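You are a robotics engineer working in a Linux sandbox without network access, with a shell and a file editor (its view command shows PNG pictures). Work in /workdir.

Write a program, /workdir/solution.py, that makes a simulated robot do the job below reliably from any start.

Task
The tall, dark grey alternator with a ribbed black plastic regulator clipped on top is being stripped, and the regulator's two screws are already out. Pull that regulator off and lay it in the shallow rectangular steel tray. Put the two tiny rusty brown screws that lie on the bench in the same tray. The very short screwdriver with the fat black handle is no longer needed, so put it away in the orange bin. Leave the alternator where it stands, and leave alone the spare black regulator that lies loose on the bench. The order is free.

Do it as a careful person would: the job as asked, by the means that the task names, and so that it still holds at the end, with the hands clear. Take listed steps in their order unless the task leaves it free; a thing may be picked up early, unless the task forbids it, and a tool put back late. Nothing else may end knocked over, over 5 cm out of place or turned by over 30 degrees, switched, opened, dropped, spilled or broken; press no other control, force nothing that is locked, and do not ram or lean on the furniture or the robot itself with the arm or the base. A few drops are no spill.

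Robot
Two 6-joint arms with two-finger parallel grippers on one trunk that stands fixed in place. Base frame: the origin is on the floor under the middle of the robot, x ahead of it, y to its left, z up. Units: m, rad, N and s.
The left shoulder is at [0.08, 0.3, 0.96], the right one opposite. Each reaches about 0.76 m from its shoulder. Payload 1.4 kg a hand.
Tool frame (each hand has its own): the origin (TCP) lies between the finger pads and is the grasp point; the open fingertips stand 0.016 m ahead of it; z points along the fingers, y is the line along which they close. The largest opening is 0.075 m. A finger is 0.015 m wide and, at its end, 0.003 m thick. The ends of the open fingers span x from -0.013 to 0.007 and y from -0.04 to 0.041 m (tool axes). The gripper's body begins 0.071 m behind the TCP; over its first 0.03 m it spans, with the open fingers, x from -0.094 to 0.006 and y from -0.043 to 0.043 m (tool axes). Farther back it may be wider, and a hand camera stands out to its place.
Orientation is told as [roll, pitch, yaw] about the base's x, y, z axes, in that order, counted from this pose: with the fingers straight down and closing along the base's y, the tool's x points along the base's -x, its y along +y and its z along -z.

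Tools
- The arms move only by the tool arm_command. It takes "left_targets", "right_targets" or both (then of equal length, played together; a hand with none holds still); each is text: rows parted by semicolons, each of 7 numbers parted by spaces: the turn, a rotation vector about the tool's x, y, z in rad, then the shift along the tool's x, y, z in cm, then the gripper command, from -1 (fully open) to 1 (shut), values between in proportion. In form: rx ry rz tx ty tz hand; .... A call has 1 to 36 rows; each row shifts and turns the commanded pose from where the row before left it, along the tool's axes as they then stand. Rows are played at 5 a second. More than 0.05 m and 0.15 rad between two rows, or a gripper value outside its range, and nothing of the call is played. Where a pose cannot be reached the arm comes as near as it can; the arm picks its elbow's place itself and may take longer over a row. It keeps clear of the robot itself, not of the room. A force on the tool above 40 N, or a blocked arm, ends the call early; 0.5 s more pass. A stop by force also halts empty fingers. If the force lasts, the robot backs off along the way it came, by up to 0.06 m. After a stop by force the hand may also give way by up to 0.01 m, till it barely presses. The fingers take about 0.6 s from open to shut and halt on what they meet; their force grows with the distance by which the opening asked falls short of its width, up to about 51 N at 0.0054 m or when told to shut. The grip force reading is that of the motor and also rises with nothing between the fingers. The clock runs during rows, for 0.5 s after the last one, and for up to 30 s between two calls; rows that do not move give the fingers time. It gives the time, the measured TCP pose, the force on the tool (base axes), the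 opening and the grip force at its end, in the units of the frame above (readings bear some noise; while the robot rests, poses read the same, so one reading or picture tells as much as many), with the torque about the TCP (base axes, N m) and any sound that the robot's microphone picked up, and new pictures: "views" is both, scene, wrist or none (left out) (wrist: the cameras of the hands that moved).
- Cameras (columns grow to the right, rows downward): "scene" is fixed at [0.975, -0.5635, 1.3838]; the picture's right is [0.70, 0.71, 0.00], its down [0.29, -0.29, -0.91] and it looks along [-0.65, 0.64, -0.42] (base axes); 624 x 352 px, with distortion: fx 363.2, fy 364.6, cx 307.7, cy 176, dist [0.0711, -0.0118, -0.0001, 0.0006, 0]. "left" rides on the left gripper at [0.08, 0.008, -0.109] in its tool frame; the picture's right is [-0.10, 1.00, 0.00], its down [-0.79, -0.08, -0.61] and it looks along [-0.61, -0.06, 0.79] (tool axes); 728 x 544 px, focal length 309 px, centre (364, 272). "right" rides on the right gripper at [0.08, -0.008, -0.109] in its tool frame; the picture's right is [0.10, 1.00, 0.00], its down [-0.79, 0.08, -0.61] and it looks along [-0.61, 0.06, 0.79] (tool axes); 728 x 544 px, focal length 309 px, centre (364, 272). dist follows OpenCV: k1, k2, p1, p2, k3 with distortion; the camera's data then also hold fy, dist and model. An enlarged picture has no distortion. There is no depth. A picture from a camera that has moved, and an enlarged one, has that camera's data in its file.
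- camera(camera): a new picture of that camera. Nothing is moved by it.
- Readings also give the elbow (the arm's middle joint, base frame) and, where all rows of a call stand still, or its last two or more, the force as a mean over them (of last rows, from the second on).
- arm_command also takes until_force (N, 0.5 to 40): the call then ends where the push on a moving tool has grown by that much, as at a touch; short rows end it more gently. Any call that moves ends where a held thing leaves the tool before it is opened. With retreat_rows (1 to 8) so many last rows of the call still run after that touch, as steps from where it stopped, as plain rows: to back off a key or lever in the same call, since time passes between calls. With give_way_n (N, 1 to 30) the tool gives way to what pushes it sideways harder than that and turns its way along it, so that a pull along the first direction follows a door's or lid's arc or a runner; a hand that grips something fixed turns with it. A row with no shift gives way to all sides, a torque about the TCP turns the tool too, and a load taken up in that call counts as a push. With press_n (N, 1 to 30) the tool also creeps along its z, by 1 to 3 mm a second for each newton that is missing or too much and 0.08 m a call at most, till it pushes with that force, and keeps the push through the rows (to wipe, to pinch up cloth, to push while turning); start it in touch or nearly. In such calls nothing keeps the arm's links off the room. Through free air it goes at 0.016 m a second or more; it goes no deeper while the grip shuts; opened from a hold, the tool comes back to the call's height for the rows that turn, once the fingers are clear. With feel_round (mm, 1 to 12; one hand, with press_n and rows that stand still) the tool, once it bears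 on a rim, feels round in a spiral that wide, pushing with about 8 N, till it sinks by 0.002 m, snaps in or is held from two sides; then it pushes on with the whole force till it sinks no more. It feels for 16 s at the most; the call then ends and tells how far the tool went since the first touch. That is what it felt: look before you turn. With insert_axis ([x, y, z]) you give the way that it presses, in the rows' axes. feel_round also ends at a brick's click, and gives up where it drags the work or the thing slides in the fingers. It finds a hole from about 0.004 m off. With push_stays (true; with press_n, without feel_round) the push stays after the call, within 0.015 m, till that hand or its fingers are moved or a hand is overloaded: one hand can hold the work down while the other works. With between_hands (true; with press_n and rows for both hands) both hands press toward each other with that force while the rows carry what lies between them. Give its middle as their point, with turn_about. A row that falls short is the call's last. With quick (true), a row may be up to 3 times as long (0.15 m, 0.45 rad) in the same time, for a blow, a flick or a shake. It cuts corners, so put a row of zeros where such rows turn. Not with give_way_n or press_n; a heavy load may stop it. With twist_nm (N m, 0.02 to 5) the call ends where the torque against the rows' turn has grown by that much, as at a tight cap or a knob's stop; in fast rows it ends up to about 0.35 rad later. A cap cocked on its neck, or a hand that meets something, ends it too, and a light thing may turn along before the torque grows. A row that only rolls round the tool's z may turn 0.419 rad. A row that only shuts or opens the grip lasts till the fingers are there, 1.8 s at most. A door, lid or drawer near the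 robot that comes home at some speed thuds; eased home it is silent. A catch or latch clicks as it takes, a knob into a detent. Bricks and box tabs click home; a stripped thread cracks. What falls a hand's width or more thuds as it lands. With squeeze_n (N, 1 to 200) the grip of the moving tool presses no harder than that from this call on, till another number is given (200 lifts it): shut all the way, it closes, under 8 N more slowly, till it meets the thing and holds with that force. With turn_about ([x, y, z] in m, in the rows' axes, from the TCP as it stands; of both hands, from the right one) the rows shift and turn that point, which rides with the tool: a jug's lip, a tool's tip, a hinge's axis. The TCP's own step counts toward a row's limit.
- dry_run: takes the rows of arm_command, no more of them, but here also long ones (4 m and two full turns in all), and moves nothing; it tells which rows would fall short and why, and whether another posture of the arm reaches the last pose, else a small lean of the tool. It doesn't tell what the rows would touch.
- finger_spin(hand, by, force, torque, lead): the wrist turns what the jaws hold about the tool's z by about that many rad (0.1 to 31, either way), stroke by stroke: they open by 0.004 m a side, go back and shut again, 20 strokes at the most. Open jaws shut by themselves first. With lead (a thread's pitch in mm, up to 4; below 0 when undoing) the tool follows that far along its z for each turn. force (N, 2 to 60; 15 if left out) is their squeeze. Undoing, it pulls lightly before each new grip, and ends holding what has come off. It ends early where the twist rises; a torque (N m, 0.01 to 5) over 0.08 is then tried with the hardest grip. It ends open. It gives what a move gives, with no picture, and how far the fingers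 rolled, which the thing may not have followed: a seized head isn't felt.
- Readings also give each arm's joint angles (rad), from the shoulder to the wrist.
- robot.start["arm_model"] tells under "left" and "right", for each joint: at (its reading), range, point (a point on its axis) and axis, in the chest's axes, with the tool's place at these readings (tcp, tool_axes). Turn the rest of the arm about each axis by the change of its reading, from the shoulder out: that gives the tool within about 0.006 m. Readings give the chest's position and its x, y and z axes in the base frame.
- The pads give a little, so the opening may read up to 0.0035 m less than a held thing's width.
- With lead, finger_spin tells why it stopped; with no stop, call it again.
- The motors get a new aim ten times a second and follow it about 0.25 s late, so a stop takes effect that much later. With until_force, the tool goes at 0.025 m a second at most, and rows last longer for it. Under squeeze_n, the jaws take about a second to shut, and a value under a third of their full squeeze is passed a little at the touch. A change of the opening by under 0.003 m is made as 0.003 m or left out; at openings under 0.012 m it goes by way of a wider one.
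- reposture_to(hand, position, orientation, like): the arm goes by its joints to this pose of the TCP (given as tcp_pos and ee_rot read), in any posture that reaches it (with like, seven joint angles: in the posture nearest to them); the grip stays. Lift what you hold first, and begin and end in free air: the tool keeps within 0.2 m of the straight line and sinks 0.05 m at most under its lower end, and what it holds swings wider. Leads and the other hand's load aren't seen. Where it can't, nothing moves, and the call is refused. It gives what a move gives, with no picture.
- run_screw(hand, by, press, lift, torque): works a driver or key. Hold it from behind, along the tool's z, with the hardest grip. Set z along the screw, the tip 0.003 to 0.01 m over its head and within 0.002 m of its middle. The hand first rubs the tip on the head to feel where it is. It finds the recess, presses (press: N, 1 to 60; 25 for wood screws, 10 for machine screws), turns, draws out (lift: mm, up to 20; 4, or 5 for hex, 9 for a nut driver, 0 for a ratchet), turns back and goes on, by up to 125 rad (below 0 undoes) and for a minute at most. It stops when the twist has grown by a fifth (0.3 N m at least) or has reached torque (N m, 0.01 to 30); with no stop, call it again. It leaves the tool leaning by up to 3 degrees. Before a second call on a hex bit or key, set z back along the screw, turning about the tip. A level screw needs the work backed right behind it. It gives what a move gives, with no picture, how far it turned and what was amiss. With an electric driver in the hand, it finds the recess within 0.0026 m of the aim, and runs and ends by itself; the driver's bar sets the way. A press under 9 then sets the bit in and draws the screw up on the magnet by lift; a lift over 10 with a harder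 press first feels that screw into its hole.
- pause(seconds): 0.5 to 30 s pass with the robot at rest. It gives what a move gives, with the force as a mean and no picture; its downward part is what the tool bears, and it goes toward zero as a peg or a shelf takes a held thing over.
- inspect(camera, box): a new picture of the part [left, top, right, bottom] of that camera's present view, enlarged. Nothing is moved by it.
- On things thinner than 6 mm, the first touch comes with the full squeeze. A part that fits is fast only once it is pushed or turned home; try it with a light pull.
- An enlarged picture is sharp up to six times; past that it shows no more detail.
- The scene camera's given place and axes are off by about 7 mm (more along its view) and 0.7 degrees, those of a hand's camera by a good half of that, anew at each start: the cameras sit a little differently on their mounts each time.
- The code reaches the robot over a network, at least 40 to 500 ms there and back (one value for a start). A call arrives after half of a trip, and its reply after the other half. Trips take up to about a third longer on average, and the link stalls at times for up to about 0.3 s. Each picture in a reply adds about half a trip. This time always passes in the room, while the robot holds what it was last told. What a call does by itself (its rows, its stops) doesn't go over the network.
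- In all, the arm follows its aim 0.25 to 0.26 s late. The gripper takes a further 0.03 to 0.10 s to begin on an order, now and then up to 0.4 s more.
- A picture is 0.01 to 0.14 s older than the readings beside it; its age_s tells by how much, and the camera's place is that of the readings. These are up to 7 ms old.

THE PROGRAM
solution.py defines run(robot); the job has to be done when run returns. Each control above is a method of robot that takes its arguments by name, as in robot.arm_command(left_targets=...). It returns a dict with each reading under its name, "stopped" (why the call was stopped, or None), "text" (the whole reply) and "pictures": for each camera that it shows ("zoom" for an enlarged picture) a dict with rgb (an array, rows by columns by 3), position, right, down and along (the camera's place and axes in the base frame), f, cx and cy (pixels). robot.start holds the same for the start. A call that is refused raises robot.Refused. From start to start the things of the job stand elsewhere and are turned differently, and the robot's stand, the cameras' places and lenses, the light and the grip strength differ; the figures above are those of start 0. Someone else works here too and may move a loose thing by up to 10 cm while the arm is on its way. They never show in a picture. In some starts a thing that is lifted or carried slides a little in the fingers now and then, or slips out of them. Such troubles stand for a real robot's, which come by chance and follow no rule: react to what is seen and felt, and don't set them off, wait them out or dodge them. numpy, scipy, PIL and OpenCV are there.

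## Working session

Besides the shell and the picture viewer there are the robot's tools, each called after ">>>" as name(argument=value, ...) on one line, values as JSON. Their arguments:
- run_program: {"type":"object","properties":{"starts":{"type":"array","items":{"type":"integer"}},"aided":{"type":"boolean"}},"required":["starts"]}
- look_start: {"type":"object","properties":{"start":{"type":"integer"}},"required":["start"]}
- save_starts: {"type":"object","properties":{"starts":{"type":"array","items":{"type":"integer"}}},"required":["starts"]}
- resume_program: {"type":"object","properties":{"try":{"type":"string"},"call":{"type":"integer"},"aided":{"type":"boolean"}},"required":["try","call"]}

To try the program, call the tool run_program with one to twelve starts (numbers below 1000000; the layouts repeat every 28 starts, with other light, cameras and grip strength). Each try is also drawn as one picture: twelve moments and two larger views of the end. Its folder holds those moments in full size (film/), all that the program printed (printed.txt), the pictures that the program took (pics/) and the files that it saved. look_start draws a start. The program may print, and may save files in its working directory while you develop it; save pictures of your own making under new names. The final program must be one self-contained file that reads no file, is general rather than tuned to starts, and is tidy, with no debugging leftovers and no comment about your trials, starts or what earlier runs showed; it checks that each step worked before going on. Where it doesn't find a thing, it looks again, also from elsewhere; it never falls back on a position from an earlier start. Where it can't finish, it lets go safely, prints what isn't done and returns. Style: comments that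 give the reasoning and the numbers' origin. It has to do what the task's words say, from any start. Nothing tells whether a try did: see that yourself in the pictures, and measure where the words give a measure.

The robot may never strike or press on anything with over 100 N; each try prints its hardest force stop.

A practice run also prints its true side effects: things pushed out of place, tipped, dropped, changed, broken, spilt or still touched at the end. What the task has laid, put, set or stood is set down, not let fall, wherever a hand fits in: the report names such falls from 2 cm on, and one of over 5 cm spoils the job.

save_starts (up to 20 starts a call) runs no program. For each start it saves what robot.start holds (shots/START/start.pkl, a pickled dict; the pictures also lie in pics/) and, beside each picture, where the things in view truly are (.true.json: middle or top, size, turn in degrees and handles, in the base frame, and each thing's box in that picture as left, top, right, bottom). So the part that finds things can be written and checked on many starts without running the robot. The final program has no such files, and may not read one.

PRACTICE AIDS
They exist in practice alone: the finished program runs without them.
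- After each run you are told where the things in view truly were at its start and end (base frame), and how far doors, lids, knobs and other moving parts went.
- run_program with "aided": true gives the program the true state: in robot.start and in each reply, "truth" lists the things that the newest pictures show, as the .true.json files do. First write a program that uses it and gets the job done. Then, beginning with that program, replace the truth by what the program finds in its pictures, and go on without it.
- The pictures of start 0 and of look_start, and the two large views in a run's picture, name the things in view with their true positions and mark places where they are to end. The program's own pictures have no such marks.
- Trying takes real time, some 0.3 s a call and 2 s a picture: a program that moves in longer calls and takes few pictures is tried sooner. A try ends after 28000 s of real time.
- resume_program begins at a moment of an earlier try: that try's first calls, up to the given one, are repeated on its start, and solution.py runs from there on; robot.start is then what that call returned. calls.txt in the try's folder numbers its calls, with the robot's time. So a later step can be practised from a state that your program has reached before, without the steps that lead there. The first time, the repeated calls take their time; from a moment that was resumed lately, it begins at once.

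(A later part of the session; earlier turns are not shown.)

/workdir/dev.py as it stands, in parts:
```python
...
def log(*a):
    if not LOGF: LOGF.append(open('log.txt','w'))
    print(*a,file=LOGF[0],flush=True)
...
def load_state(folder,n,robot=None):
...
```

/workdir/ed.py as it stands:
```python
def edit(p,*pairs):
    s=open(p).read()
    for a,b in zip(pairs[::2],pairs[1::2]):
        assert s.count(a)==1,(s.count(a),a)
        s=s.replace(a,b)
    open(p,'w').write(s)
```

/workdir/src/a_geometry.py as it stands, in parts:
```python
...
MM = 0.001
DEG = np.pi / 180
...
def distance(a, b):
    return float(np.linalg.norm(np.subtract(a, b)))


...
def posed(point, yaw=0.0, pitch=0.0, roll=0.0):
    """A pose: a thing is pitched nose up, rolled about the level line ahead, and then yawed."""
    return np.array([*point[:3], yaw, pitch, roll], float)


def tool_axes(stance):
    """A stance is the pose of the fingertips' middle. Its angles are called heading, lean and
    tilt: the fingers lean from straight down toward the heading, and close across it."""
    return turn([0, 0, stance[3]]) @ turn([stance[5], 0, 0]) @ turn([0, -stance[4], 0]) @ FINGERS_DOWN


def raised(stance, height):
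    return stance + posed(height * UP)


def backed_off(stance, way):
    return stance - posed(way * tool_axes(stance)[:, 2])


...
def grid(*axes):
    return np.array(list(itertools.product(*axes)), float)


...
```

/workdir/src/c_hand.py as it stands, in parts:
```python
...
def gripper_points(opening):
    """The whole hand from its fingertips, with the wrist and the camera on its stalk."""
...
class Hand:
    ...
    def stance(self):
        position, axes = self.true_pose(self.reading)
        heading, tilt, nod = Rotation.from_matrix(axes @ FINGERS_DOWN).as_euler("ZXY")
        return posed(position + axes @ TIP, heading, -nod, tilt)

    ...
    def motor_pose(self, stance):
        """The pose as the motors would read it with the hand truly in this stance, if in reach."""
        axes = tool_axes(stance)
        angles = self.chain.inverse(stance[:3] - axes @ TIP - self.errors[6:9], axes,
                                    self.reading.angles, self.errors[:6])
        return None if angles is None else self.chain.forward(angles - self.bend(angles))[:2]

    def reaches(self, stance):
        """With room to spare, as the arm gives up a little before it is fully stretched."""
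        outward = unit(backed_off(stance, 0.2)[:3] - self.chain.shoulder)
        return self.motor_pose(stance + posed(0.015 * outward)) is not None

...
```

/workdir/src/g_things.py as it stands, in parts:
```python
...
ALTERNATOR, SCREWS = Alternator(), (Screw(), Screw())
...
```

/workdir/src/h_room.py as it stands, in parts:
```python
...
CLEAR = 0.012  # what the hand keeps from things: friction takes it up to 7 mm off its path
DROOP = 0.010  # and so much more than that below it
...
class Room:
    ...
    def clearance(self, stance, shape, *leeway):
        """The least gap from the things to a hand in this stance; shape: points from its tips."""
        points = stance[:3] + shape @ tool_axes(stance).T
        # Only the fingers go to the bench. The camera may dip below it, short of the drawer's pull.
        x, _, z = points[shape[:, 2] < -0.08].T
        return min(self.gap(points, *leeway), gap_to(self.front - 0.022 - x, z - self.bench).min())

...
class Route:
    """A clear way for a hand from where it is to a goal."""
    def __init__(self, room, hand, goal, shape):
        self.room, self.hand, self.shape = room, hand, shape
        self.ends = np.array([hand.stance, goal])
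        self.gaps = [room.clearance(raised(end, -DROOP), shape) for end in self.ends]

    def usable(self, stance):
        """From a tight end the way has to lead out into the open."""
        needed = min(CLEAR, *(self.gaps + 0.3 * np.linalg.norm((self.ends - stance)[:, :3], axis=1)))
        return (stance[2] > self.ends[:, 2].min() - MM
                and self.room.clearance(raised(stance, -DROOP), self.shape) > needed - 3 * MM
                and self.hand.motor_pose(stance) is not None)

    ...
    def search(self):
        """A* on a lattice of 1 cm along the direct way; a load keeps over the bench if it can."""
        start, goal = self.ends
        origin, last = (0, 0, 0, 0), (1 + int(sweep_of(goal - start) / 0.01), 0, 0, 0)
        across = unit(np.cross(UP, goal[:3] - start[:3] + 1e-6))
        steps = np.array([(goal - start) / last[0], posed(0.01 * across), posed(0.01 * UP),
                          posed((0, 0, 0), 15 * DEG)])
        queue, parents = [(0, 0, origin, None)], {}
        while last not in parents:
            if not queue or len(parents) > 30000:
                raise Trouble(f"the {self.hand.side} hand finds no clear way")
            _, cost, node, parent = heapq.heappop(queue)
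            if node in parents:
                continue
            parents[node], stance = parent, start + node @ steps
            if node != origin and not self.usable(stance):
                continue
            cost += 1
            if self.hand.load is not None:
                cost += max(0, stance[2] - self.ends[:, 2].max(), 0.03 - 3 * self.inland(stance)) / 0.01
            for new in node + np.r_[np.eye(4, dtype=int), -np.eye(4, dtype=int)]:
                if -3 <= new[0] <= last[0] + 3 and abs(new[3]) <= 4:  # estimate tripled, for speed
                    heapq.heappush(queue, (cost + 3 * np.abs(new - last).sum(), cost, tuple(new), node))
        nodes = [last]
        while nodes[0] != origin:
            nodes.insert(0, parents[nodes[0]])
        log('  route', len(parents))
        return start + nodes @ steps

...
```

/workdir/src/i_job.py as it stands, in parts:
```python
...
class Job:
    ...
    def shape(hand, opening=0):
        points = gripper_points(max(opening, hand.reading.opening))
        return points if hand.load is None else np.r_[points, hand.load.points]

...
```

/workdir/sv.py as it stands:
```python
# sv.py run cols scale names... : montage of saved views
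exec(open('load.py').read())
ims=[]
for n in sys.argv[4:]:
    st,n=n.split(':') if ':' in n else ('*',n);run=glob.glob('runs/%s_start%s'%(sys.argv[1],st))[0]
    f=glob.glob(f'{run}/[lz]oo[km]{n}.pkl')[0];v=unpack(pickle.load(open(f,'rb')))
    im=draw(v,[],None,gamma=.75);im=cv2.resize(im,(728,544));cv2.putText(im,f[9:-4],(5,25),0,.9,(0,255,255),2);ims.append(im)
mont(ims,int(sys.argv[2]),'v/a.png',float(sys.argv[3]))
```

>>> run_program(starts=[109,111,105,110])

```text
start 109: the program ran to its end; ended at 344 s after 172 calls; force stops 0; side effects: none; picture: runs/044_start109/film.png
truly, at the start (base frame, m): worn regulator middle [0.598, 0.036, 1.022], turned -78.0 degrees; steel parts tray top [0.61, -0.125, 0.883], turned 0.0 degrees; regulator screw middle [0.511, -0.079, 0.886], turned 75.0 degrees; steel parts tray middle [0.61, -0.125, 0.891], turned 0.0 degrees; stubby screwdriver middle [0.645, 0.237, 0.896], turned -90.0 degrees; orange parts bin middle [0.59, -0.25, 0.915], turned 0.0 degrees; red test lead middle [0.501, 0.185, 0.831]; black test lead middle [0.501, 0.154, 0.806]; red tool tin middle [0.571, 0.413, 0.892], turned -19.0 degrees; red test probe middle [0.534, 0.151, 0.885], turned -22.0 degrees; cross bit middle [0.563, 0.424, 0.89], turned -105.0 degrees; cross-peen hammer middle [0.56, -0.535, 0.894], turned -102.0 degrees; red tin lid middle [0.591, 0.469, 0.892], turned to 180.0 degrees (shut 0.0, open 180.0); multimeter dial middle [0.653, 0.312, 0.915], turned to 0.0 degrees (shut -100.0, open 100.0); digital multimeter middle [0.662, 0.313, 0.901], turned -86.0 degrees; black test probe middle [0.569, 0.089, 0.885], turned -26.0 degrees
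truly, at the end (base frame, m): worn regulator middle [0.598, 0.036, 1.022], turned -78.0 degrees; steel parts tray top [0.61, -0.126, 0.883], turned 0.0 degrees; regulator screw middle [0.568, -0.139, 0.888], turned 145.0 degrees; steel parts tray middle [0.61, -0.126, 0.891], turned 0.0 degrees; regulator screw middle [0.562, -0.104, 0.89], turned 158.0 degrees; stubby screwdriver middle [0.53, -0.049, 0.896], turned -101.0 degrees; orange parts bin middle [0.59, -0.25, 0.915], turned 0.0 degrees; black test probe middle [0.569, 0.089, 0.885], turned -26.0 degrees; dirty alternator middle [0.625, 0.042, 0.956], turned -78.0 degrees; red test probe middle [0.534, 0.151, 0.885], turned -22.0 degrees; black test lead middle [0.501, 0.154, 0.806]; vented cover middle [0.739, -0.005, 0.891], turned -82.0 degrees; red test lead middle [0.501, 0.185, 0.831]; spare regulator middle [0.687, 0.166, 0.894], turned -138.0 degrees; small bench drawer middle [0.644, -0.225, 0.753], slid to 0.0 (shut 0.0, open 0.32); rear housing middle [0.785, -0.178, 0.917], turned 98.0 degrees
truly, parts that move: red tin lid turns from 0 (shut) to 180 (open) degrees: 180 at the start, 180 to 180 on the way, 180 at the end; multimeter dial turns from -100 (shut) to 100 (open) degrees: 0 at the start, 0 to 0 on the way, 0 at the end; small bench drawer slides from 0 (shut) to 320 (open) mm: 0 at the start, 0 to 0 on the way, 0 at the end; wrench socket turns from 0 (shut) to 360 (open) degrees: 0 at the start, 0 to 0 on the way, 0 at the end; wrench trigger slides from 0 (shut) to 7 (open) mm: -0 at the start, -0 to -0 on the way, -0 at the end; wrench direction switch slides from -3 (shut) to 3 (open) mm: -3 at the start, -3 to -3 on the way, -3 at the end; yellow hold button slides from 0 (shut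) to 2 (open) mm: -0 at the start, -0 to -0 on the way, -0 at the end; battery release button slides from 0 (shut) to 2 (open) mm: -0 at the start, -0 to -0 on the way, -0 at the end
Stopped: the left hand finds no clear way.
Not done: the screw into the steel tray: the left hand finds no clear way.
Not done: the screw into the steel tray: the left hand finds no clear way.
Not done: the screwdriver into the orange bin: the left hand finds no clear way.
Not done: the regulator into the steel tray: the left hand finds no clear way.

start 111: the program ran to its end; ended at 370 s after 231 calls; force stops 0; side effects: none; picture: runs/044_start111/film.png
truly, at the start (base frame, m): worn regulator middle [0.498, -0.014, 1.022], turned -78.0 degrees; steel parts tray top [0.51, -0.175, 0.883], turned 0.0 degrees; regulator screw middle [0.402, -0.073, 0.886], turned 105.0 degrees; steel parts tray middle [0.51, -0.175, 0.891], turned 0.0 degrees; regulator screw middle [0.402, -0.123, 0.886], turned -46.0 degrees; stubby screwdriver middle [0.545, 0.187, 0.896], turned -90.0 degrees; orange parts bin middle [0.491, -0.3, 0.915], turned 0.0 degrees; red tool tin middle [0.471, 0.363, 0.892], turned -19.0 degrees; red test lead middle [0.401, 0.135, 0.831]; red tin lid middle [0.491, 0.419, 0.892], turned to 180.0 degrees (shut 0.0, open 180.0); black test lead middle [0.401, 0.104, 0.806]; red test probe middle [0.434, 0.101, 0.885], turned -22.0 degrees; cross-peen hammer middle [0.46, -0.585, 0.894], turned -102.0 degrees; multimeter dial middle [0.553, 0.262, 0.915], turned to 0.0 degrees (shut -100.0, open 100.0); digital multimeter middle [0.562, 0.263, 0.901], turned -86.0 degrees; small bench drawer middle [0.544, -0.275, 0.753], slid to 0.0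 (shut 0.0, open 0.32)
truly, at the end (base frame, m): worn regulator middle [0.53, -0.174, 0.898], turned -90.0 degrees; steel parts tray top [0.511, -0.177, 0.883], turned 0.0 degrees; regulator screw middle [0.463, -0.157, 0.89], turned 72.0 degrees; steel parts tray middle [0.511, -0.177, 0.891], turned 0.0 degrees; regulator screw middle [0.463, -0.193, 0.89], turned -70.0 degrees; stubby screwdriver middle [0.491, -0.298, 0.899], turned -89.0 degrees; orange parts bin middle [0.491, -0.3, 0.915], turned 0.0 degrees; red tool tin middle [0.471, 0.363, 0.892], turned -19.0 degrees; red tin lid middle [0.491, 0.419, 0.892], turned to 180.0 degrees (shut 0.0, open 180.0); multimeter dial middle [0.553, 0.262, 0.915], turned to 0.0 degrees (shut -100.0, open 100.0); digital multimeter middle [0.562, 0.263, 0.901], turned -86.0 degrees; cross-peen hammer middle [0.46, -0.585, 0.894], turned -102.0 degrees; red test probe middle [0.434, 0.101, 0.885], turned -22.0 degrees; red test lead middle [0.401, 0.135, 0.831]; wrench socket middle [0.637, 0.213, 1.07], turned to 0.0 degrees (shut 0.0, open 360.0); red spray button middle [0.627, 0.434, 1.079], slid to -0.0 (shut 0.0, open 0.002)
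truly, parts that move: red tin lid turns from 0 (shut) to 180 (open) degrees: 180 at the start, 180 to 180 on the way, 180 at the end; multimeter dial turns from -100 (shut) to 100 (open) degrees: 0 at the start, 0 to 0 on the way, 0 at the end; small bench drawer slides from 0 (shut) to 320 (open) mm: 0 at the start, 0 to 0 on the way, 0 at the end; wrench socket turns from 0 (shut) to 360 (open) degrees: 0 at the start, 0 to 0 on the way, 0 at the end; yellow hold button slides from 0 (shut) to 2 (open) mm: -0 at the start, -0 to -0 on the way, -0 at the end; wrench trigger slides from 0 (shut) to 7 (open) mm: -0 at the start, -0 to -0 on the way, -0 at the end; wrench direction switch slides from -3 (shut) to 3 (open) mm: -3 at the start, -3 to -3 on the way, -3 at the end; battery release button slides from 0 (shut) to 2 (open) mm: -0 at the start, -0 to -0 on the way, -0 at the end

start 105: the program ran to its end; ended at 281 s after 136 calls; force stops 0; side effects: none; picture: runs/044_start105/film.png
truly, at the start (base frame, m): worn regulator middle [0.498, 0.036, 1.022], turned -78.0 degrees; steel parts tray top [0.51, -0.125, 0.883], turned 0.0 degrees; regulator screw middle [0.404, -0.078, 0.886], turned -27.0 degrees; steel parts tray middle [0.51, -0.125, 0.891], turned 0.0 degrees; stubby screwdriver middle [0.545, 0.237, 0.896], turned -90.0 degrees; orange parts bin middle [0.49, -0.25, 0.915], turned 0.0 degrees; red test lead middle [0.401, 0.185, 0.831]; black test lead middle [0.401, 0.154, 0.806]; red tool tin middle [0.471, 0.413, 0.892], turned -19.0 degrees; cross bit middle [0.463, 0.424, 0.89], turned -105.0 degrees; red test probe middle [0.434, 0.151, 0.885], turned -22.0 degrees; cross-peen hammer middle [0.46,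 -0.535, 0.894], turned -102.0 degrees; flat bit middle [0.501, 0.407, 0.89], turned -117.0 degrees; multimeter dial middle [0.553, 0.312, 0.915], turned to 0.0 degrees (shut -100.0, open 100.0); red tin lid middle [0.491, 0.469, 0.892], turned to 180.0 degrees (shut 0.0, open 180.0); digital multimeter middle [0.562, 0.313, 0.901], turned -86.0 degrees
truly, at the end (base frame, m): worn regulator middle [0.499, 0.034, 1.022], turned -75.0 degrees; steel parts tray top [0.51, -0.125, 0.883], turned 0.0 degrees; regulator screw middle [0.486, -0.011, 0.884], turned -21.0 degrees; steel parts tray middle [0.51, -0.125, 0.891], turned 0.0 degrees; regulator screw middle [0.466, -0.141, 0.89], turned 163.0 degrees; stubby screwdriver middle [0.427, -0.047, 0.896], turned -89.0 degrees; orange parts bin middle [0.49, -0.25, 0.915], turned 0.0 degrees; black test probe middle [0.469, 0.089, 0.885], turned -26.0 degrees; dirty alternator middle [0.527, 0.041, 0.956], turned -75.0 degrees; red test probe middle [0.434, 0.151, 0.885], turned -22.0 degrees; black test lead middle [0.402, 0.154, 0.806]; vented cover middle [0.639, -0.005, 0.891], turned -82.0 degrees; red test lead middle [0.401, 0.185, 0.831]; cross-peen hammer middle [0.46, -0.535, 0.894], turned -102.0 degrees; spare regulator middle [0.587, 0.166, 0.894], turned -138.0 degrees; small bench drawer middle [0.544, -0.225, 0.753], slid to 0.0 (shut 0.0, open 0.32)
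truly, parts that move: multimeter dial turns from -100 (shut) to 100 (open) degrees: 0 at the start, 0 to 0 on the way, 0 at the end; red tin lid turns from 0 (shut) to 180 (open) degrees: 180 at the start, 180 to 180 on the way, 180 at the end; wrench socket turns from 0 (shut) to 360 (open) degrees: 0 at the start, 0 to 0 on the way, 0 at the end; yellow hold button slides from 0 (shut) to 2 (open) mm: -0 at the start, -0 to -0 on the way, -0 at the end; wrench trigger slides from 0 (shut) to 7 (open) mm: -0 at the start, -0 to -0 on the way, -0 at the end; battery release button slides from 0 (shut) to 2 (open) mm: -0 at the start, -0 to -0 on the way, -0 at the end; wrench direction switch slides from -3 (shut) to 3 (open) mm: -3 at the start, -3 to -3 on the way, -3 at the end; small bench drawer slides from 0 (shut) to 320 (open) mm: 0 at the start, 0 to 0 on the way, 0 at the end
Stopped: the left hand finds no clear way.
Not done: the screw into the steel tray: the left hand finds no clear way.
Not done: the screw into the steel tray: the left hand finds no clear way.
Not done: the screwdriver into the orange bin: the left hand finds no clear way.
Not done: the regulator into the steel tray: the left hand finds no clear way.

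start 110: the program ran to its end; ended at 228 s after 134 calls; force stops 0; side effects: none; picture: runs/044_start110/film.png
truly, at the start (base frame, m): worn regulator middle [0.598, 0.086, 1.022], turned -78.0 degrees; steel parts tray middle [0.61, -0.075, 0.891], turned 0.0 degrees; stubby screwdriver middle [0.645, 0.287, 0.896], turned -90.0 degrees; orange parts bin middle [0.59, -0.2, 0.915], turned 0.0 degrees; red test lead middle [0.501, 0.235, 0.831]; black test lead middle [0.501, 0.204, 0.806]; red test probe middle [0.534, 0.201, 0.885], turned -22.0 degrees; cross-peen hammer middle [0.56, -0.485, 0.894], turned -102.0 degrees; black test probe middle [0.569, 0.139, 0.885], turned -26.0 degrees; red tool tin middle [0.571, 0.463, 0.892], turned -19.0 degrees; cross bit middle [0.563, 0.474, 0.89], turned -105.0 degrees; multimeter dial middle [0.653, 0.362, 0.915], turned to 0.0 degrees (shut -100.0, open 100.0); digital multimeter middle [0.662, 0.363, 0.901], turned -86.0 degrees; red tin lid middle [0.591, 0.519, 0.892], turned to 180.0 degrees (shut 0.0, open 180.0); spare regulator middle [0.687, 0.216, 0.894], turned -138.0 degrees; small bench drawer middle [0.644, -0.175, 0.753], slid to 0.0 (shut 0.0, open 0.32)
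truly, at the end (base frame, m): worn regulator middle [0.598, 0.086, 1.022], turned -78.0 degrees; steel parts tray top [0.61, -0.075, 0.883], turned 0.0 degrees; regulator screw middle [0.57, -0.091, 0.89], turned -164.0 degrees; steel parts tray middle [0.61, -0.075, 0.891], turned 0.0 degrees; regulator screw middle [0.568, -0.054, 0.89], turned -112.0 degrees; stubby screwdriver middle [0.529, 0.005, 0.896], turned -90.0 degrees; orange parts bin middle [0.59, -0.2, 0.915], turned 0.0 degrees; black test probe middle [0.569, 0.139, 0.885], turned -26.0 degrees; dirty alternator middle [0.625, 0.092, 0.956], turned -78.0 degrees; red test probe middle [0.534, 0.201, 0.885], turned -22.0 degrees; black test lead middle [0.501, 0.204, 0.806]; vented cover middle [0.739, 0.045, 0.891], turned -82.0 degrees; red test lead middle [0.501, 0.235, 0.831]; spare regulator middle [0.687, 0.216, 0.894], turned -138.0 degrees; small bench drawer middle [0.644, -0.175, 0.753], slid to 0.0 (shut 0.0, open 0.32); rear housing middle [0.785, -0.128, 0.917], turned 98.0 degrees
truly, parts that move: multimeter dial turns from -100 (shut) to 100 (open) degrees: 0 at the start, 0 to 0 on the way, 0 at the end; red tin lid turns from 0 (shut) to 180 (open) degrees: 180 at the start, 180 to 180 on the way, 180 at the end; small bench drawer slides from 0 (shut) to 320 (open) mm: 0 at the start, 0 to 0 on the way, 0 at the end; wrench socket turns from 0 (shut) to 360 (open) degrees: 0 at the start, 0 to 0 on the way, 0 at the end; wrench trigger slides from 0 (shut) to 7 (open) mm: -0 at the start, -0 to -0 on the way, -0 at the end; yellow hold button slides from 0 (shut) to 2 (open) mm: -0 at the start, -0 to -0 on the way, -0 at the end; battery release button slides from 0 (shut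) to 2 (open) mm: -0 at the start, -0 to -0 on the way, -0 at the end
Stopped: the left hand finds no clear way.
Not done: the screw into the steel tray: the left hand finds no clear way.
Not done: the screw into the steel tray: the left hand finds no clear way.
Not done: the screwdriver into the orange bin: the left hand finds no clear way.
Not done: the regulator into the steel tray: the left hand finds no clear way.
```

```bash
cd /workdir; cat lg.sh; for s in 109 110; do echo; grep -v creep runs/044_start$s/log.txt | tail -32 | cut -c1-190; done
```

```text
#!/bin/sh
# brief log: lg.sh RUN_startS
grep -e '==' -e TROUBLE -e STOPPED -e grip -e DROP -e 'find screw' -e 'find regul' -e 'find fallen' runs/$1/log.txt | cut -c1-${2:-100}

STATE 172 advance screwdriver
TROUBLE the left hand finds no clear way
== regulator
STATE 172 advance regulator
TROUBLE the left hand finds no clear way
== regulator
STATE 172 advance regulator
TROUBLE the left hand finds no clear way
== screw
STATE 172 advance screw
TROUBLE the left hand finds no clear way
== screw
STATE 172 advance screw
TROUBLE the left hand finds no clear way
== screw
STATE 172 advance screw
TROUBLE the left hand finds no clear way
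== screw
STATE 172 advance screw
TROUBLE the left hand finds no clear way
== screwdriver
STATE 172 advance screwdriver
TROUBLE the left hand finds no clear way
== screwdriver
STATE 172 advance screwdriver
TROUBLE the left hand finds no clear way
== regulator
STATE 172 advance regulator
TROUBLE the left hand finds no clear way
== regulator
STATE 172 advance regulator
TROUBLE the left hand finds no clear way

STATE 134 advance screwdriver
TROUBLE the left hand finds no clear way
== regulator
STATE 134 advance regulator
TROUBLE the left hand finds no clear way
== regulator
STATE 134 advance regulator
TROUBLE the left hand finds no clear way
== screw
STATE 134 advance screw
TROUBLE the left hand finds no clear way
== screw
STATE 134 advance screw
TROUBLE the left hand finds no clear way
== screw
STATE 134 advance screw
TROUBLE the left hand finds no clear way
== screw
STATE 134 advance screw
TROUBLE the left hand finds no clear way
== screwdriver
STATE 134 advance screwdriver
TROUBLE the left hand finds no clear way
== screwdriver
STATE 134 advance screwdriver
TROUBLE the left hand finds no clear way
== regulator
STATE 134 advance regulator
TROUBLE the left hand finds no clear way
== regulator
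STATE 134 advance regulator
TROUBLE the left hand finds no clear way
```

```bash
cd /workdir && grep -v creep runs/044_start105/log.txt | cut -c1-190 | head -120
```

```text
calibrated 858 0.21
bench 0.8807
  find steel tray 14 0.45 [ 508 -124  902] [0 0 0] | 0.28 [ 492 -124  902] [0 0 0] | 0.22 [ 452 -124  902] [0 0 0]
  find orange bin 14 0.27 [ 489 -251  949] [1 0 0] | 0.19 [ 441 -249  949] [0 0 0] | 0.14 [ 543 -250  949] [-2  0  0]
  find regulator on the alternator 14 0.31 [ 482   33 1023] [12  0  0] | 0.10 [ 608  417 1025] [-134    0    0] | 0.09 [ 679 -357 1020] [172   0   0]
  find screwdriver 14 0.50 [528 237 897] [0 0 0] | 0.29 [524 406 897] [136   0   0] | 0.13 [619 128 897] [104   0   0]
  find screw 14 0.91 [403 -77 889] [0 0 0] | 0.87 [405 -77 885] [0 0 0] | 0.78 [ 415 -129  885] [0 0 0]
  find screw 14 0.78 [ 415 -129  885] [0 0 0] | 0.70 [ 412 -129  889] [0 0 0] | 0.49 [580 -74 889] [0 0 0]
== screw
STATE 18 advance screw
  stance right (array([394.3, -94. , 997. ,  63. ,  10. ,   0. ]), 'room 69.8')
  route 24
   step right [394.3 -94.  997.   63.   10.    0. ] [ 0.1 -3.3  2. ] 75.1 [-7.2 -5.4 -4.2]
   look01 right
  stance right (array([387. , -87.4, 997. ,  33. ,  10. ,   0. ]), 'room 73.2')
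  route 5
   step right [387.  -87.4 997.   33.   10.    0. ] [ 0.8 -1.1  1.2] 75.1 [-1.4 -1.1 -0.5]
   look02 right
  stance right (array([383.9, -78. , 997. ,   3. ,  10. ,   0. ]), 'room 58.1')
  route 5
   step right [383.9 -78.  997.    3.   10.    0. ] [ 0.  -1.4  2.1] 75.1 [2.  2.2 1.5]
   look03 right
  find steel tray 3 0.66 [ 507 -124  902] [0 0 0] | 0.66 [ 507 -124  902] [0 0 0] | 0.28 [ 492 -124  902] [0 0 0]
  find screw 3 1.38 [404 -76 885] [0 0 0] | 1.35 [403 -77 889] [0 0 0] | 0.31 [492  63 889] [0 0 0]
  stance right (array([407.2, -73.9, 883.8,  33.1,  39. ,   0. ]), 'room 12.7')
  stance right (array([407.2, -73.9, 883.8,  33.1,  39. ,   0. ]), 'room 12.7')
  route 12
   step right [386.1 -87.6 914.9  33.1  39.    0. ] [ 0.2 -1.  -1.4] 23.9 [3.5 3.8 0.4]
   look04 right
  find steel tray 1 0.48 [ 508 -124  902] [-2  0  0] | 0.48 [ 508 -124  902] [-2  0  0] | 0.14 [ 602 -156  902] [-7  0  0]
  find orange bin 1 0.11 [ 486 -196  949] [2 0 0]
   zoom05 right
  find screw 1 0.73 [455 -27 889] [0 0 0] | 0.70 [464 -21 885] [0 0 0] | 0.66 [478 -74 889] [0 0 0]
  stance right (array([395.4, -93. , 993. ,  63.1,  10. ,   0. ]), 'room 65.9')
  route 11
   step right [395.4 -93.  993.   63.1  10.    0. ] [-1.4 -1.6  1.6] 23.9 [-8.2 -6.3 -4.2]
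   look06 right
  stance right (array([388. , -86.4, 993. ,  33.1,  10. ,   0. ]), 'room 69.3')
  route 5
   step right [388.  -86.4 993.   33.1  10.    0. ] [ 0.6 -1.4 -0.4] 75.1 [-2.5 -2.6 -1.7]
   look07 right
  stance right (array([384.9, -77. , 993. ,   3.1,  10. ,   0. ]), 'room 54.0')
  route 5
   step right [384.9 -77.  993.    3.1  10.    0. ] [ 0.5 -2.4  1.5] 75.1 [ 0.1 -0.9  0.1]
   look08 right
  find steel tray 3 0.69 [ 507 -123  902] [0 0 0] | 0.69 [ 507 -123  902] [0 0 0] | 0.29 [ 490 -123  902] [0 0 0]
  find screw 3 0.85 [469 -12 885] [0 0 0] | 0.82 [467 -14 889] [0 0 0] | 0.33 [484  45 885] [0 0 0]
  stance right (array([453.2, -46.1, 988. ,  65.2,  20. ,   0. ]), 'room 24.0')
  route 12
   step right [453.2 -46.1 988.   65.2  20.    0. ] [-1.2  0.3  3.1] 75.1 [-8.1 -4.4 -4.2]
   look09 right
  stance right (array([424. , -43.7, 979.9,  35.2,  30. ,   0. ]), 'room 48.9')
  route 6
   step right [424.  -43.7 979.9  35.2  30.    0. ] [ 0.6 -2.1 -3.5] 75.1 [ 0.  -1.3 -0.5]
   look10 right
  stance right (array([406.2, -17.7, 974.8,   5.2,  35. ,   0. ]), 'room 40.2')
  route 6
   step right [406.2 -17.7 974.8   5.2  35.    0. ] [ 0.2 -2.6  1.7] 75.1 [-1.5 -1.4 -0.5]
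   look11 right
  find steel tray 3 0.48 [ 508 -123  902] [0 0 0] | 0.48 [ 508 -123  902] [0 0 0] | 0.21 [ 485 -124  902] [1 0 0]
  find screw 6 0.77 [469 -13 885] [0 0 0] | 0.67 [467 -15 889] [0 0 0] | 0.43 [574 -75 889] [0 0 0]
  stance right (array([472.2, -12.7, 885.6,   5.1,  87. ,   0. ]), 'room 4.6')
  route 14
   step right [434.3 -16.1 898.    5.1  87.    0. ] [ 3.4 -0.3  4.7] 24.3 [0.  0.9 3.9]
   look12 right
  grip 0.7 [-4.8 -1.8  1.1]
   step right [434.3 -16.1 898.    5.1  87.    0. ] [ 2.4 -1.4 -4.6] 24.7 [ 3.2  1.5 -2.2]
TROUBLE the fingers shut to 0.7 mm at the screw
== screw
STATE 52 advance screw
  stance right (array([453.1, -47.1, 988. ,  65.1,  20. ,   0. ]), 'room 24.9')
  route 29
   step right [433.8 -32.8 926.8  26.2  63.1  -0.1] [-2.4  0.  -7.1] 24.7 [-3.9 -1.9 -2.3]
   step right [453.1 -47.1 988.   65.1  20.    0. ] [-1.1  0.1  3.4] 24.7 [-9.5 -4.2 -5.3]
   look13 right
  stance right (array([424. , -44.6, 979.9,  35.1,  30. ,   0. ]), 'room 49.4')
  route 6
   step right [424.  -44.6 979.9  35.1  30.    0. ] [ 1.8 -2.4 -3.2] 74.9 [5.3 3.4 2.2]
   look14 right
  stance right (array([406.2, -18.6, 974.8,   5.1,  35. ,   0. ]), 'room 40.3')
  route 6
   step right [406.2 -18.6 974.8   5.1  35.    0. ] [ 1.7 -2.4  1.8] 74.9 [-1.8 -2.9 -1.3]
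   look15 right
  find steel tray 3 0.48 [ 508 -123  902] [0 0 0] | 0.48 [ 508 -123  902] [0 0 0] | 0.22 [ 485 -124  902] [1 0 0]
  find screw 3 0.96 [479 -14 889] [0 0 0] | 0.75 [482 -12 885] [0 0 0] | 0.37 [577 -75 889] [0 0 0]
  stance right None
  stance left None
TROUBLE no hand gets at the screw
== screw
STATE 60 advance screw
  stance right (array([458.9, -55.9, 988.3,  64.3,  25. ,   0. ]), 'room 36.7')
  route 11
   step right [458.9 -55.9 988.3  64.3  25.    0. ] [-1.   0.9  3.4] 74.9 [-8.6 -3.  -4.5]
   look16 right
  stance right (array([452.1, -40.3, 992. ,  44.3,  20. ,   0. ]), 'room 26.2')
  route 4
   step right [452.1 -40.3 992.   44.3  20.    0. ] [ 1.  -2.8  3.7] 74.9 [-3.6 -3.1 -1.5]
   look17 right
  stance right (array([401.4, -19.9, 966.4,   4.3,  45. ,   0. ]), 'room 51.8')
  route 10
   step right [401.4 -19.9 966.4   4.3  45.    0. ] [ 1.  -2.8 -4.3] 74.9 [3.4 3.8 1.3]
   look18 right
  find steel tray 3 0.45 [ 506 -123  902] [1 0 0] | 0.45 [ 506 -123  902] [1 0 0] | 0.18 [ 482 -124  902] [1 0 0]
  find screw 3 1.06 [482 -14 885] [0 0 0] | 0.64 [480 -17 889] [0 0 0] | 0.43 [ 639 -123  885] [0 0 0]
  stance right None
  stance left None
TROUBLE no hand gets at the screw
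== screw
STATE 66 advance screw
  stance right (array([ 396. , -127.6,  993. ,   -4.3,   10. ,    0. ]), 'room 57.3')
  route 14
   step right [ 396.  -127.6  993.    -4.3   10.     0. ] [-0.5 -0.2  1.8] 74.9 [-6.3 -3.  -3.6]
   look19 right
  stance right (array([ 397.8, -137.3,  993. ,   25.7,   10. ,    0. ]), 'room 51.0')
  route 5
   step right [ 397.8 -137.3  993.    25.7   10.     0. ] [-0.2  0.7 -0.9] 74.9 [4.6 2.5 2.5]
   look20 right
  stance right (array([ 404.2, -144.8,  993. ,   55.7,   10. ,    0. ]), 'room 53.1')
  route 5
   step right [ 404.2 -144.8  993.    55.7   10.     0. ] [-0.6  0.7  0.8] 74.9 [-2.5 -1.4 -1.9]
```

```bash
cd /workdir && grep -v creep runs/044_start110/log.txt | grep -n -B22 -m1 TROUBLE | cut -c1-190; cat load.py | head -40; cat > t42.py <<'E'
exec(open('load.py').read())
job=load_state('runs/044_start110',134);room=job.room;h=job.hands[0]
print(h.stance[:3]*1e3,h.stance[3:]/DEG,h.home[:3]*1e3,h.home[3:]/DEG,h.reading.opening)
r=Route(room,h,h.home,job.shape(h));print(r.gaps)
st=h.stance
for d in np.r_[np.eye(3),-np.eye(3)]*.01:
    s=st+posed(d);print(d,r.usable(s),room.clearance(raised(s,-DROOP),r.shape),h.motor_pose(s) is not None)
print(r.usable(h.home), h.motor_pose(h.home) is not None)
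E
python t42.py
```

```text
146-  find screwdriver 1 0.93 [624 290 895] [2 0 0] | 0.93 [624 291 895] [1 0 0] | 0.30 [645 271 895] [-80   0   0]
147-   sideways -1.5
148-  grip 25.8 [-0.2 -0.2  0.6]
149-   lift [ 0.3  0.4 -9.8] 25.8 [ 0.8  0.  -1.3]
150-STATE 116 picked screwdriver left
151-  stance left (array([516.9,   8. , 881.5,   0. ,  32. ,   0. ]), 'room 11.3')
152-  route 2280
153-   step left [516.8 165.2 910.9  -7.6  30.6   0.1] [-1.8  1.  -8.5] 25.8 [ 6.3 -0.6  0.3]
154-   step left [513.7 159.8 910.9 -19.1  30.7   0.1] [-1.9 -0.6 -7.4] 25.8 [ 9.5 -4.2  0.8]
155-   step left [504.2 131.5 911.1 -45.   31.    0.1] [-0.7  3.9  0.2] 25.8 [-0.1  0.9 -0.4]
156-   step left [501.  118.1 917.1 -45.   31.1   0. ] [-3.   1.5 -1.6] 25.8 [-0.5  1.  -1.2]
157-   step left [497.9 108.7 917.2 -45.   31.1   0. ] [-2.9  2.3 -1.2] 25.8 [-2.9  2.1 -1.7]
158-   step left [488.4  80.4 913.3 -45.   31.4   0. ] [-2.1  1.5  1.9] 25.8 [-0.3  0.9  0.4]
159-   step left [485.3  71.  909.3 -45.   31.5   0. ] [0.2 1.2 4.7] 25.8 [-1.3  1.   1.1]
160-   step left [508.2  29.2 911.5 -37.6  31.8   0. ] [-2.2  2.1  1.5] 25.8 [-8.9  5.6 -3.3]
161-   step left [516.9   8.  911.5   0.   32.    0. ] [-1.9  1.7  2.1] 25.8 [-11.3   8.9  -4. ]
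162-   look23 left
163-  find steel tray 1 0.42 [606 -67 900] [1 0 0] | 0.15 [512  -8 900] [90  0  0] | 0.14 [543 -42 900] [0 0 0]
164-  find orange bin 1 0.13 [ 571 -186  947] [4 0 0] | 0.11 [579 -87 947] [3 0 0] | 0.10 [555 -88 947] [3 0 0]
165-   step left [516.9   8.  911.5   0.   32.    0. ] [-0.6  0.9 -4. ] 36.0 [-2.8  2.8 -2.2]
166-== screwdriver
167-STATE 134 advance screwdriver
168:TROUBLE the left hand finds no clear way
import glob,pickle,time,sys,json
for f in sorted(glob.glob('/workdir/src/*.py'))+['/workdir/dev.py']: exec(compile(open(f).read(),f,'exec'))
log=print
class Fake: pass
def fake(s=0):
    rb=Fake();rb.start=pickle.load(open(f'/workdir/shots/{s}/start.pkl','rb'));return rb
def ortho(v,pose,xs,ys,z,res,gamma=0.6):
    X,Y=np.meshgrid(np.arange(xs[1],xs[0],-res),np.arange(ys[1],ys[0],-res),indexing='ij')
    P=placed(np.stack([X,Y,0*X+z],-1).reshape(-1,3)*MM,pose).reshape(X.shape+(3,))
    im=(255*(sample(v.rgb,v.pixels(P))/255)**gamma).astype(np.uint8)[...,::-1].copy()
    st=10 if res<0.5 else 50
    for x in range(-900,900,st):
        r=int((xs[1]-x)/res);c=int((ys[1]-x)/res)
        for y in range(-900,900,st): cv2.circle(im,(int((ys[1]-y)/res),r),1,(0,255,255),-1)
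        cv2.putText(im,str(x),(0,r),0,.35,(0,255,255));cv2.putText(im,str(x),(c,10),0,.35,(0,255,255))
    return im
def draw(v,lines,pose,im=None,col=(0,255,0),gamma=.6,flip=True):
    if im is None: im=(255*(v.rgb/255)**gamma).astype(np.uint8)[...,::-1].copy()
    for l in lines:
        px=v.pixels(placed(np.array(l),pose))
        cv2.polylines(im,[np.round(np.clip(px,-2000,2000)*8).astype(np.int32)],False,col,1,cv2.LINE_AA,3)
    return im[::-1,::-1].copy() if flip else im
def mont(ims,cols,out,sc=1):
    H=max(i.shape[0] for i in ims);W=max(i.shape[1] for i in ims)
    ims=[np.pad(i,((0,H-i.shape[0]),(0,W-i.shape[1]),(0,0))) for i in ims]
    while len(ims)%cols: ims.append(ims[0]*0)
    m=np.vstack([np.hstack(ims[i:i+cols]) for i in range(0,len(ims),cols)])
    cv2.imwrite(out,m if sc==1 else cv2.resize(m,None,fx=sc,fy=sc,interpolation=cv2.INTER_AREA))
[516.3   8.9 907.5] [-0.1 31.7  0.3] [ 348.2  300.8 1073.5] [ 0.4 21.7  0.9] 0.036
[np.float64(0.0028333381834404533), np.float64(0.30127465091811345)]
[0. 0. 0.] False 0.0027782924434732233 True
[0. 0. 0.] False -0.007160339150107253 True
[0. 0. 0.] False 0.0028333381834404533 True
[-0. -0. -0.] True 0.0028794963355356865 True
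[-0. -0. -0.] False -0.0048546863290214876 True
[-0. -0. -0.] False 0.0028333381834404533 True
True True
```

```bash
cd /workdir && python - <<'E'
from ed import edit
edit('src/h_room.py','''        needed = min(CLEAR, *(self.gaps + 0.3 * np.linalg.norm((self.ends - stance)[:, :3], axis=1)))
''','''        away = np.linalg.norm((self.ends - stance)[:, :3], axis=1)
        needed = min(CLEAR, *(self.gaps + 0.4 * np.maximum(0, away - self.passage)))
''','''        """From a tight end the way has to lead out into the open."""''','''        """From a tight end the way has to lead out into the open, after a passage."""''',
'''        self.ends = np.array([hand.stance, goal])
''','''        self.ends, self.passage = np.array([hand.stance, goal]), 0.01
''','''            if not queue or len(parents) > 30000:
                raise''','''            if not queue and self.passage < 0.08:
                self.passage *= 2
                return self.search()
            if not queue or len(parents) > 30000:
                raise''')
E
cat > t43.py <<'E'
import glob,re,numpy as np
for f in sorted(glob.glob('runs/*/log.txt')):
    t=open(f).read()
    m=re.search(r'find regulator on the alternator \d+ [\d.]+ \[([^\]]*)\]',t)
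    if not m: continue
    a=np.array(m[1].split(),float)[:2]+44.5*np.array([np.cos(.21),np.sin(.21)])
    P=[]
    for m in re.finditer(r'find screw ([36]) ([\d.]+) \[([^\]]*)\]',t):
        p=np.array(m[3].split(),float)[:2]-a
        if float(m[2])>.6 and (not P or np.linalg.norm(P[-1]-p)>4) and np.hypot(*p)<125: P.append(p)
    if P: print(f[5:-8],[(int(np.hypot(*p)),int(np.degrees(np.arctan2(p[1],p[0]))%360)) for p in P])
E
python t43.py; grep -n -A16 "look12" runs/044_start105/log.txt | cut -c1-150; ls runs/*/log.txt | wc -l
```

```text
017_start11 [(93, 217)]
020_start15 [(79, 221)]
021_start15 [(74, 223), (72, 220), (73, 224), (72, 220), (74, 223)]
022_start15 [(73, 223)]
023_start15 [(69, 226)]
027_start19 [(93, 212)]
027_start20 [(124, 213)]
028_start27 [(94, 222)]
044_start105 [(78, 223), (73, 230)]
65:   look12 right
66-   creep [ 34.5   3.7 -17.1] [-2.6 -0.1 -4.2] [0.  0.9 3.9]
67-   creep [28.8  0.5 -9.8] [ 1.8  1.  -2.2] [-1.2 -1.3  2.9]
68-   creep [21.7  1.  -1.5] [ 1.7  1.7 -1.1] [-2.7 -1.6  2.8]
69-   creep [13.9 -0.6 -1.7] [ 1.3  1.  -2.8] [-2.2 -2.8  2.7]
70-   creep [ 6.4  0.7 -0.6] [ 1.4  1.8 -3.3] [-2.8 -2.7  3. ]
71-   creep [ 0.8 -0.9 -0.5] [ 1.5  0.8 -3.9] [-6.4 -4.8  3.8]
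72-  grip 0.7 [-4.8 -1.8  1.1]
73-   step right [434.3 -16.1 898.    5.1  87.    0. ] [ 2.4 -1.4 -4.6] 24.7 [ 3.2  1.5 -2.2]
74-TROUBLE the fingers shut to 0.7 mm at the screw
75-== screw
76-STATE 52 advance screw
77-  stance right (array([453.1, -47.1, 988. ,  65.1,  20. ,   0. ]), 'room 24.9')
78-  route 29
79-   step right [433.8 -32.8 926.8  26.2  63.1  -0.1] [-2.4  0.  -7.1] 24.7 [-3.9 -1.9 -2.3]
80-   step right [453.1 -47.1 988.   65.1  20.    0. ] [-1.1  0.1  3.4] 24.7 [-9.5 -4.2 -5.3]
81-   look13 right
70
```

```bash
cd /workdir && python sv.py 044 3 0.8 105:09 105:10 105:11 105:12 105:14 105:18
```

```text
(no output)
```

View /workdir/v/a.png

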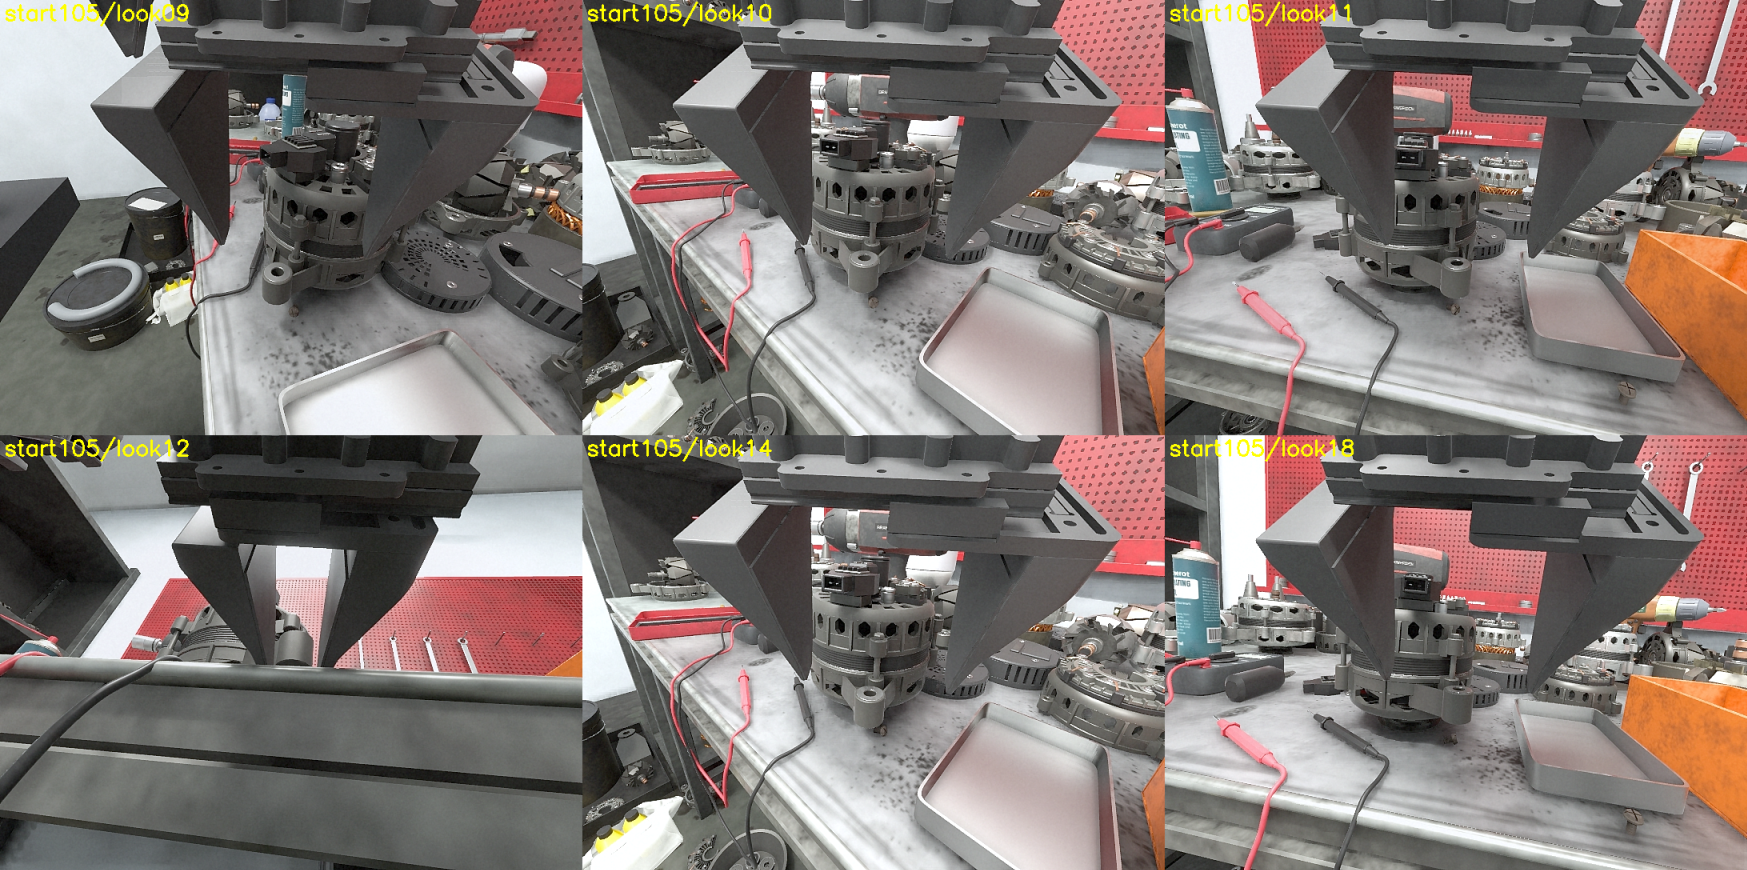

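```bash
cd /workdir; cat > t44.py <<'E'
exec(open('load.py').read())
job=load_state('runs/044_start105',52);room=job.room
log=lambda *a:None
ax=np.array(room.posts[ALTERNATOR][0][:2]);S=SCREWS[0]
def openness(xy): return min(distance(xy,p[:2])-p[2] for p in room.posts[ALTERNATOR])
for r,a in [(78,223),(73,230),(69,226),(80,215)][int(sys.argv[1])::2]:
    p=np.r_[ax+r*MM*np.array([np.cos(a*DEG),np.sin(a*DEG)]),room.bench+.004]
    print(r,a,'open %.1f'%(openness(p[:2])*1e3))
    for opening in (0,):
      shape=gripper_points(opening);res=[]
      for u in np.arange(0,360,20)*DEG:
        d=np.array([np.cos(u),np.sin(u),0])
        s=next((s for s in np.arange(.01,.05,.002) if openness((p+s*d)[:2])>.008),None)
        if s is None: continue
        for h,l,t in grid(np.arange(-120,121,15),np.arange(-20,91,10),np.arange(-60,61,15))*DEG:
            st=posed(p+(s-.008)*d,h,l,t);A=tool_axes(st);low=(shape[shape[:,2]>-.03]@A[2]).min();st[2]=room.bench+.001-low
            if ((shape[shape[:,2]>-.08]@A[2]).min()<low-.001): continue
            c=room.clearance(st,shape,[S])
            if c<-.002: continue
            c=min(c,*(room.clearance(st-posed(k*d),shape,[S]) for k in (s/2,s+.005)))
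            for hd in job.hands:
                if c>-.002 and hd.reaches(st) and hd.reaches(st-posed((s+.005)*d)): res.append((round(c*1e3,1),hd.side,round(u/DEG),round(s*1e3),round(h/DEG),round(l/DEG),round(t/DEG)))
      res.sort(reverse=True);print(len(res),*[tuple(map(str,x)) for x in res[:6]],sep='\n  ')
E
(python t44.py 0 > /tmp/a.txt 2>&1 &) ; python t44.py 1; sleep 20; cat /tmp/a.txt
```

```text
73 230 open 1.3
300
  ('4.7', 'right', '200', '44', '-15', '10', '45')
  ('3.4', 'right', '180', '48', '0', '10', '45')
  ('3.0', 'right', '200', '44', '0', '10', '45')
  ('2.8', 'right', '180', '48', '15', '30', '45')
  ('2.8', 'right', '180', '48', '-15', '0', '45')
  ('2.6', 'right', '240', '14', '-15', '0', '45')
80 215 open -7.7
782
  ('9.9', 'left', '240', '34', '-120', '0', '60')
  ('9.2', 'right', '240', '34', '75', '10', '-60')
  ('9.2', 'left', '240', '34', '75', '10', '-60')
  ('9.2', 'left', '240', '34', '-120', '10', '60')
  ('9.1', 'right', '240', '34', '90', '0', '-60')
  ('8.7', 'left', '260', '32', '-105', '0', '60')
78 223 open -6.1
401
  ('4.1', 'left', '240', '28', '-120', '0', '60')
  ('3.1', 'left', '240', '28', '-120', '10', '60')
  ('2.9', 'right', '200', '38', '0', '10', '45')
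  ('2.7', 'right', '200', '38', '-15', '0', '45')
  ('2.6', 'right', '180', '36', '0', '0', '45')
  ('2.3', 'left', '240', '28', '-105', '20', '60')
69 226 open -3.3
128
  ('2.2', 'right', '200', '46', '-15', '0', '45')
  ('1.0', 'right', '180', '46', '-15', '-10', '45')
  ('0.4', 'right', '220', '42', '-15', '0', '45')
  ('0.3', 'right', '200', '46', '-15', '10', '45')
  ('0.1', 'right', '200', '46', '-15', '-10', '45')
  ('0.1', 'right', '180', '46', '15', '40', '45')
```

```bash
cd /workdir && cat > t45.py <<'E'
exec(open('load.py').read())
job=load_state('runs/044_start105',52);room=job.room
log=lambda *a:None
ax=np.array(room.posts[ALTERNATOR][0][:2]);S=SCREWS[0]
for r,a in [(78,223),(73,230),(69,226),(80,215),(93,217),(75,190)][int(sys.argv[1])::2]:
    p=np.r_[ax+r*MM*np.array([np.cos(a*DEG),np.sin(a*DEG)]),room.bench+.007]
    op=.02;shape=np.r_[gripper_points(op),gripper_points(.008)];res={}
    for h,l,t in grid(np.arange(-130,131,10),np.arange(-10,91,8),np.arange(-50,51,10))*DEG:
        st=backed_off(posed(p,h,l,t),-.005);A=tool_axes(st);low=(shape[shape[:,2]>-.03]@A[2]).min();up=max(0,room.bench-low-st[2]);st[2]+=up
        if ((shape[shape[:,2]>-.08]@A[2]).min()<low-.001): continue
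        c=room.clearance(st,shape,[S])
        if c<-.003: continue
        for hd in job.hands:
            if hd.reaches(st): res.setdefault(abs(round(t/DEG)),[]).append((round(float(c)*1e3,1),hd.side,round(h/DEG),round(l/DEG),round(t/DEG),round(float(up)*1e3,1)))
    print(r,a)
    for k in sorted(res): print('  ',*sorted(res[k],reverse=True)[:2])
E
(python t45.py 0 > /tmp/a.txt 2>&1 &) ; python t45.py 1; sleep 10; cat /tmp/a.txt
```

```text
73 230
   (-3.0, 'right', 130, 46, -20, 4.1)
   (-0.3, 'right', -40, -10, 30, 4.5) (-0.3, 'right', -50, -10, 30, 4.5)
   (-0.3, 'right', -50, -10, 40, 5.8) (-0.6, 'right', 60, 46, 40, 6.8)
   (-1.0, 'right', -40, -10, 50, 6.7) (-1.2, 'right', -60, -10, 50, 6.7)
80 215
   (3.2, 'right', -20, 86, 0, 0.0) (3.2, 'left', -20, 86, 0, 0.0)
   (0.8, 'right', 0, 86, 10, 0.5) (0.8, 'right', -10, 86, 10, 0.5)
   (-0.8, 'right', -20, 78, 20, 3.0) (-0.8, 'left', -20, 78, 20, 3.0)
   (-2.9, 'right', -20, 70, -30, 5.0) (-2.9, 'left', -20, 70, -30, 5.0)
75 190
   (14.3, 'right', 0, 78, 0, 0.0) (14.3, 'left', 0, 78, 0, 0.0)
   (12.6, 'right', 0, 78, 10, 1.1) (12.6, 'right', 0, 78, -10, 1.1)
   (11.2, 'right', 0, 70, -20, 3.5) (11.2, 'left', 0, 70, -20, 3.5)
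   (9.8, 'right', -10, 70, -30, 5.0) (9.8, 'left', -10, 70, -30, 5.0)
   (6.5, 'right', 20, 70, -40, 6.3) (6.5, 'right', 0, 62, -40, 6.5)
   (5.6, 'right', 100, -2, -50, 6.3) (5.5, 'right', 100, 6, -50, 6.5)
78 223
   (-2.9, 'right', -10, 86, 10, 0.5) (-2.9, 'left', -10, 86, 10, 0.5)
   (-2.5, 'right', -10, -2, 50, 6.3) (-2.6, 'right', -10, -10, 50, 6.7)
69 226
   (-2.5, 'right', 40, 46, 50, 7.5)
93 217
   (6.0, 'right', -10, 86, 0, 0.0) (6.0, 'right', -20, 86, 0, 0.0)
   (4.8, 'right', -20, 86, 10, 0.5) (4.8, 'left', -20, 86, 10, 0.5)
   (-0.2, 'right', -10, 78, 20, 3.0) (-0.2, 'right', -20, 78, 20, 3.0)
```

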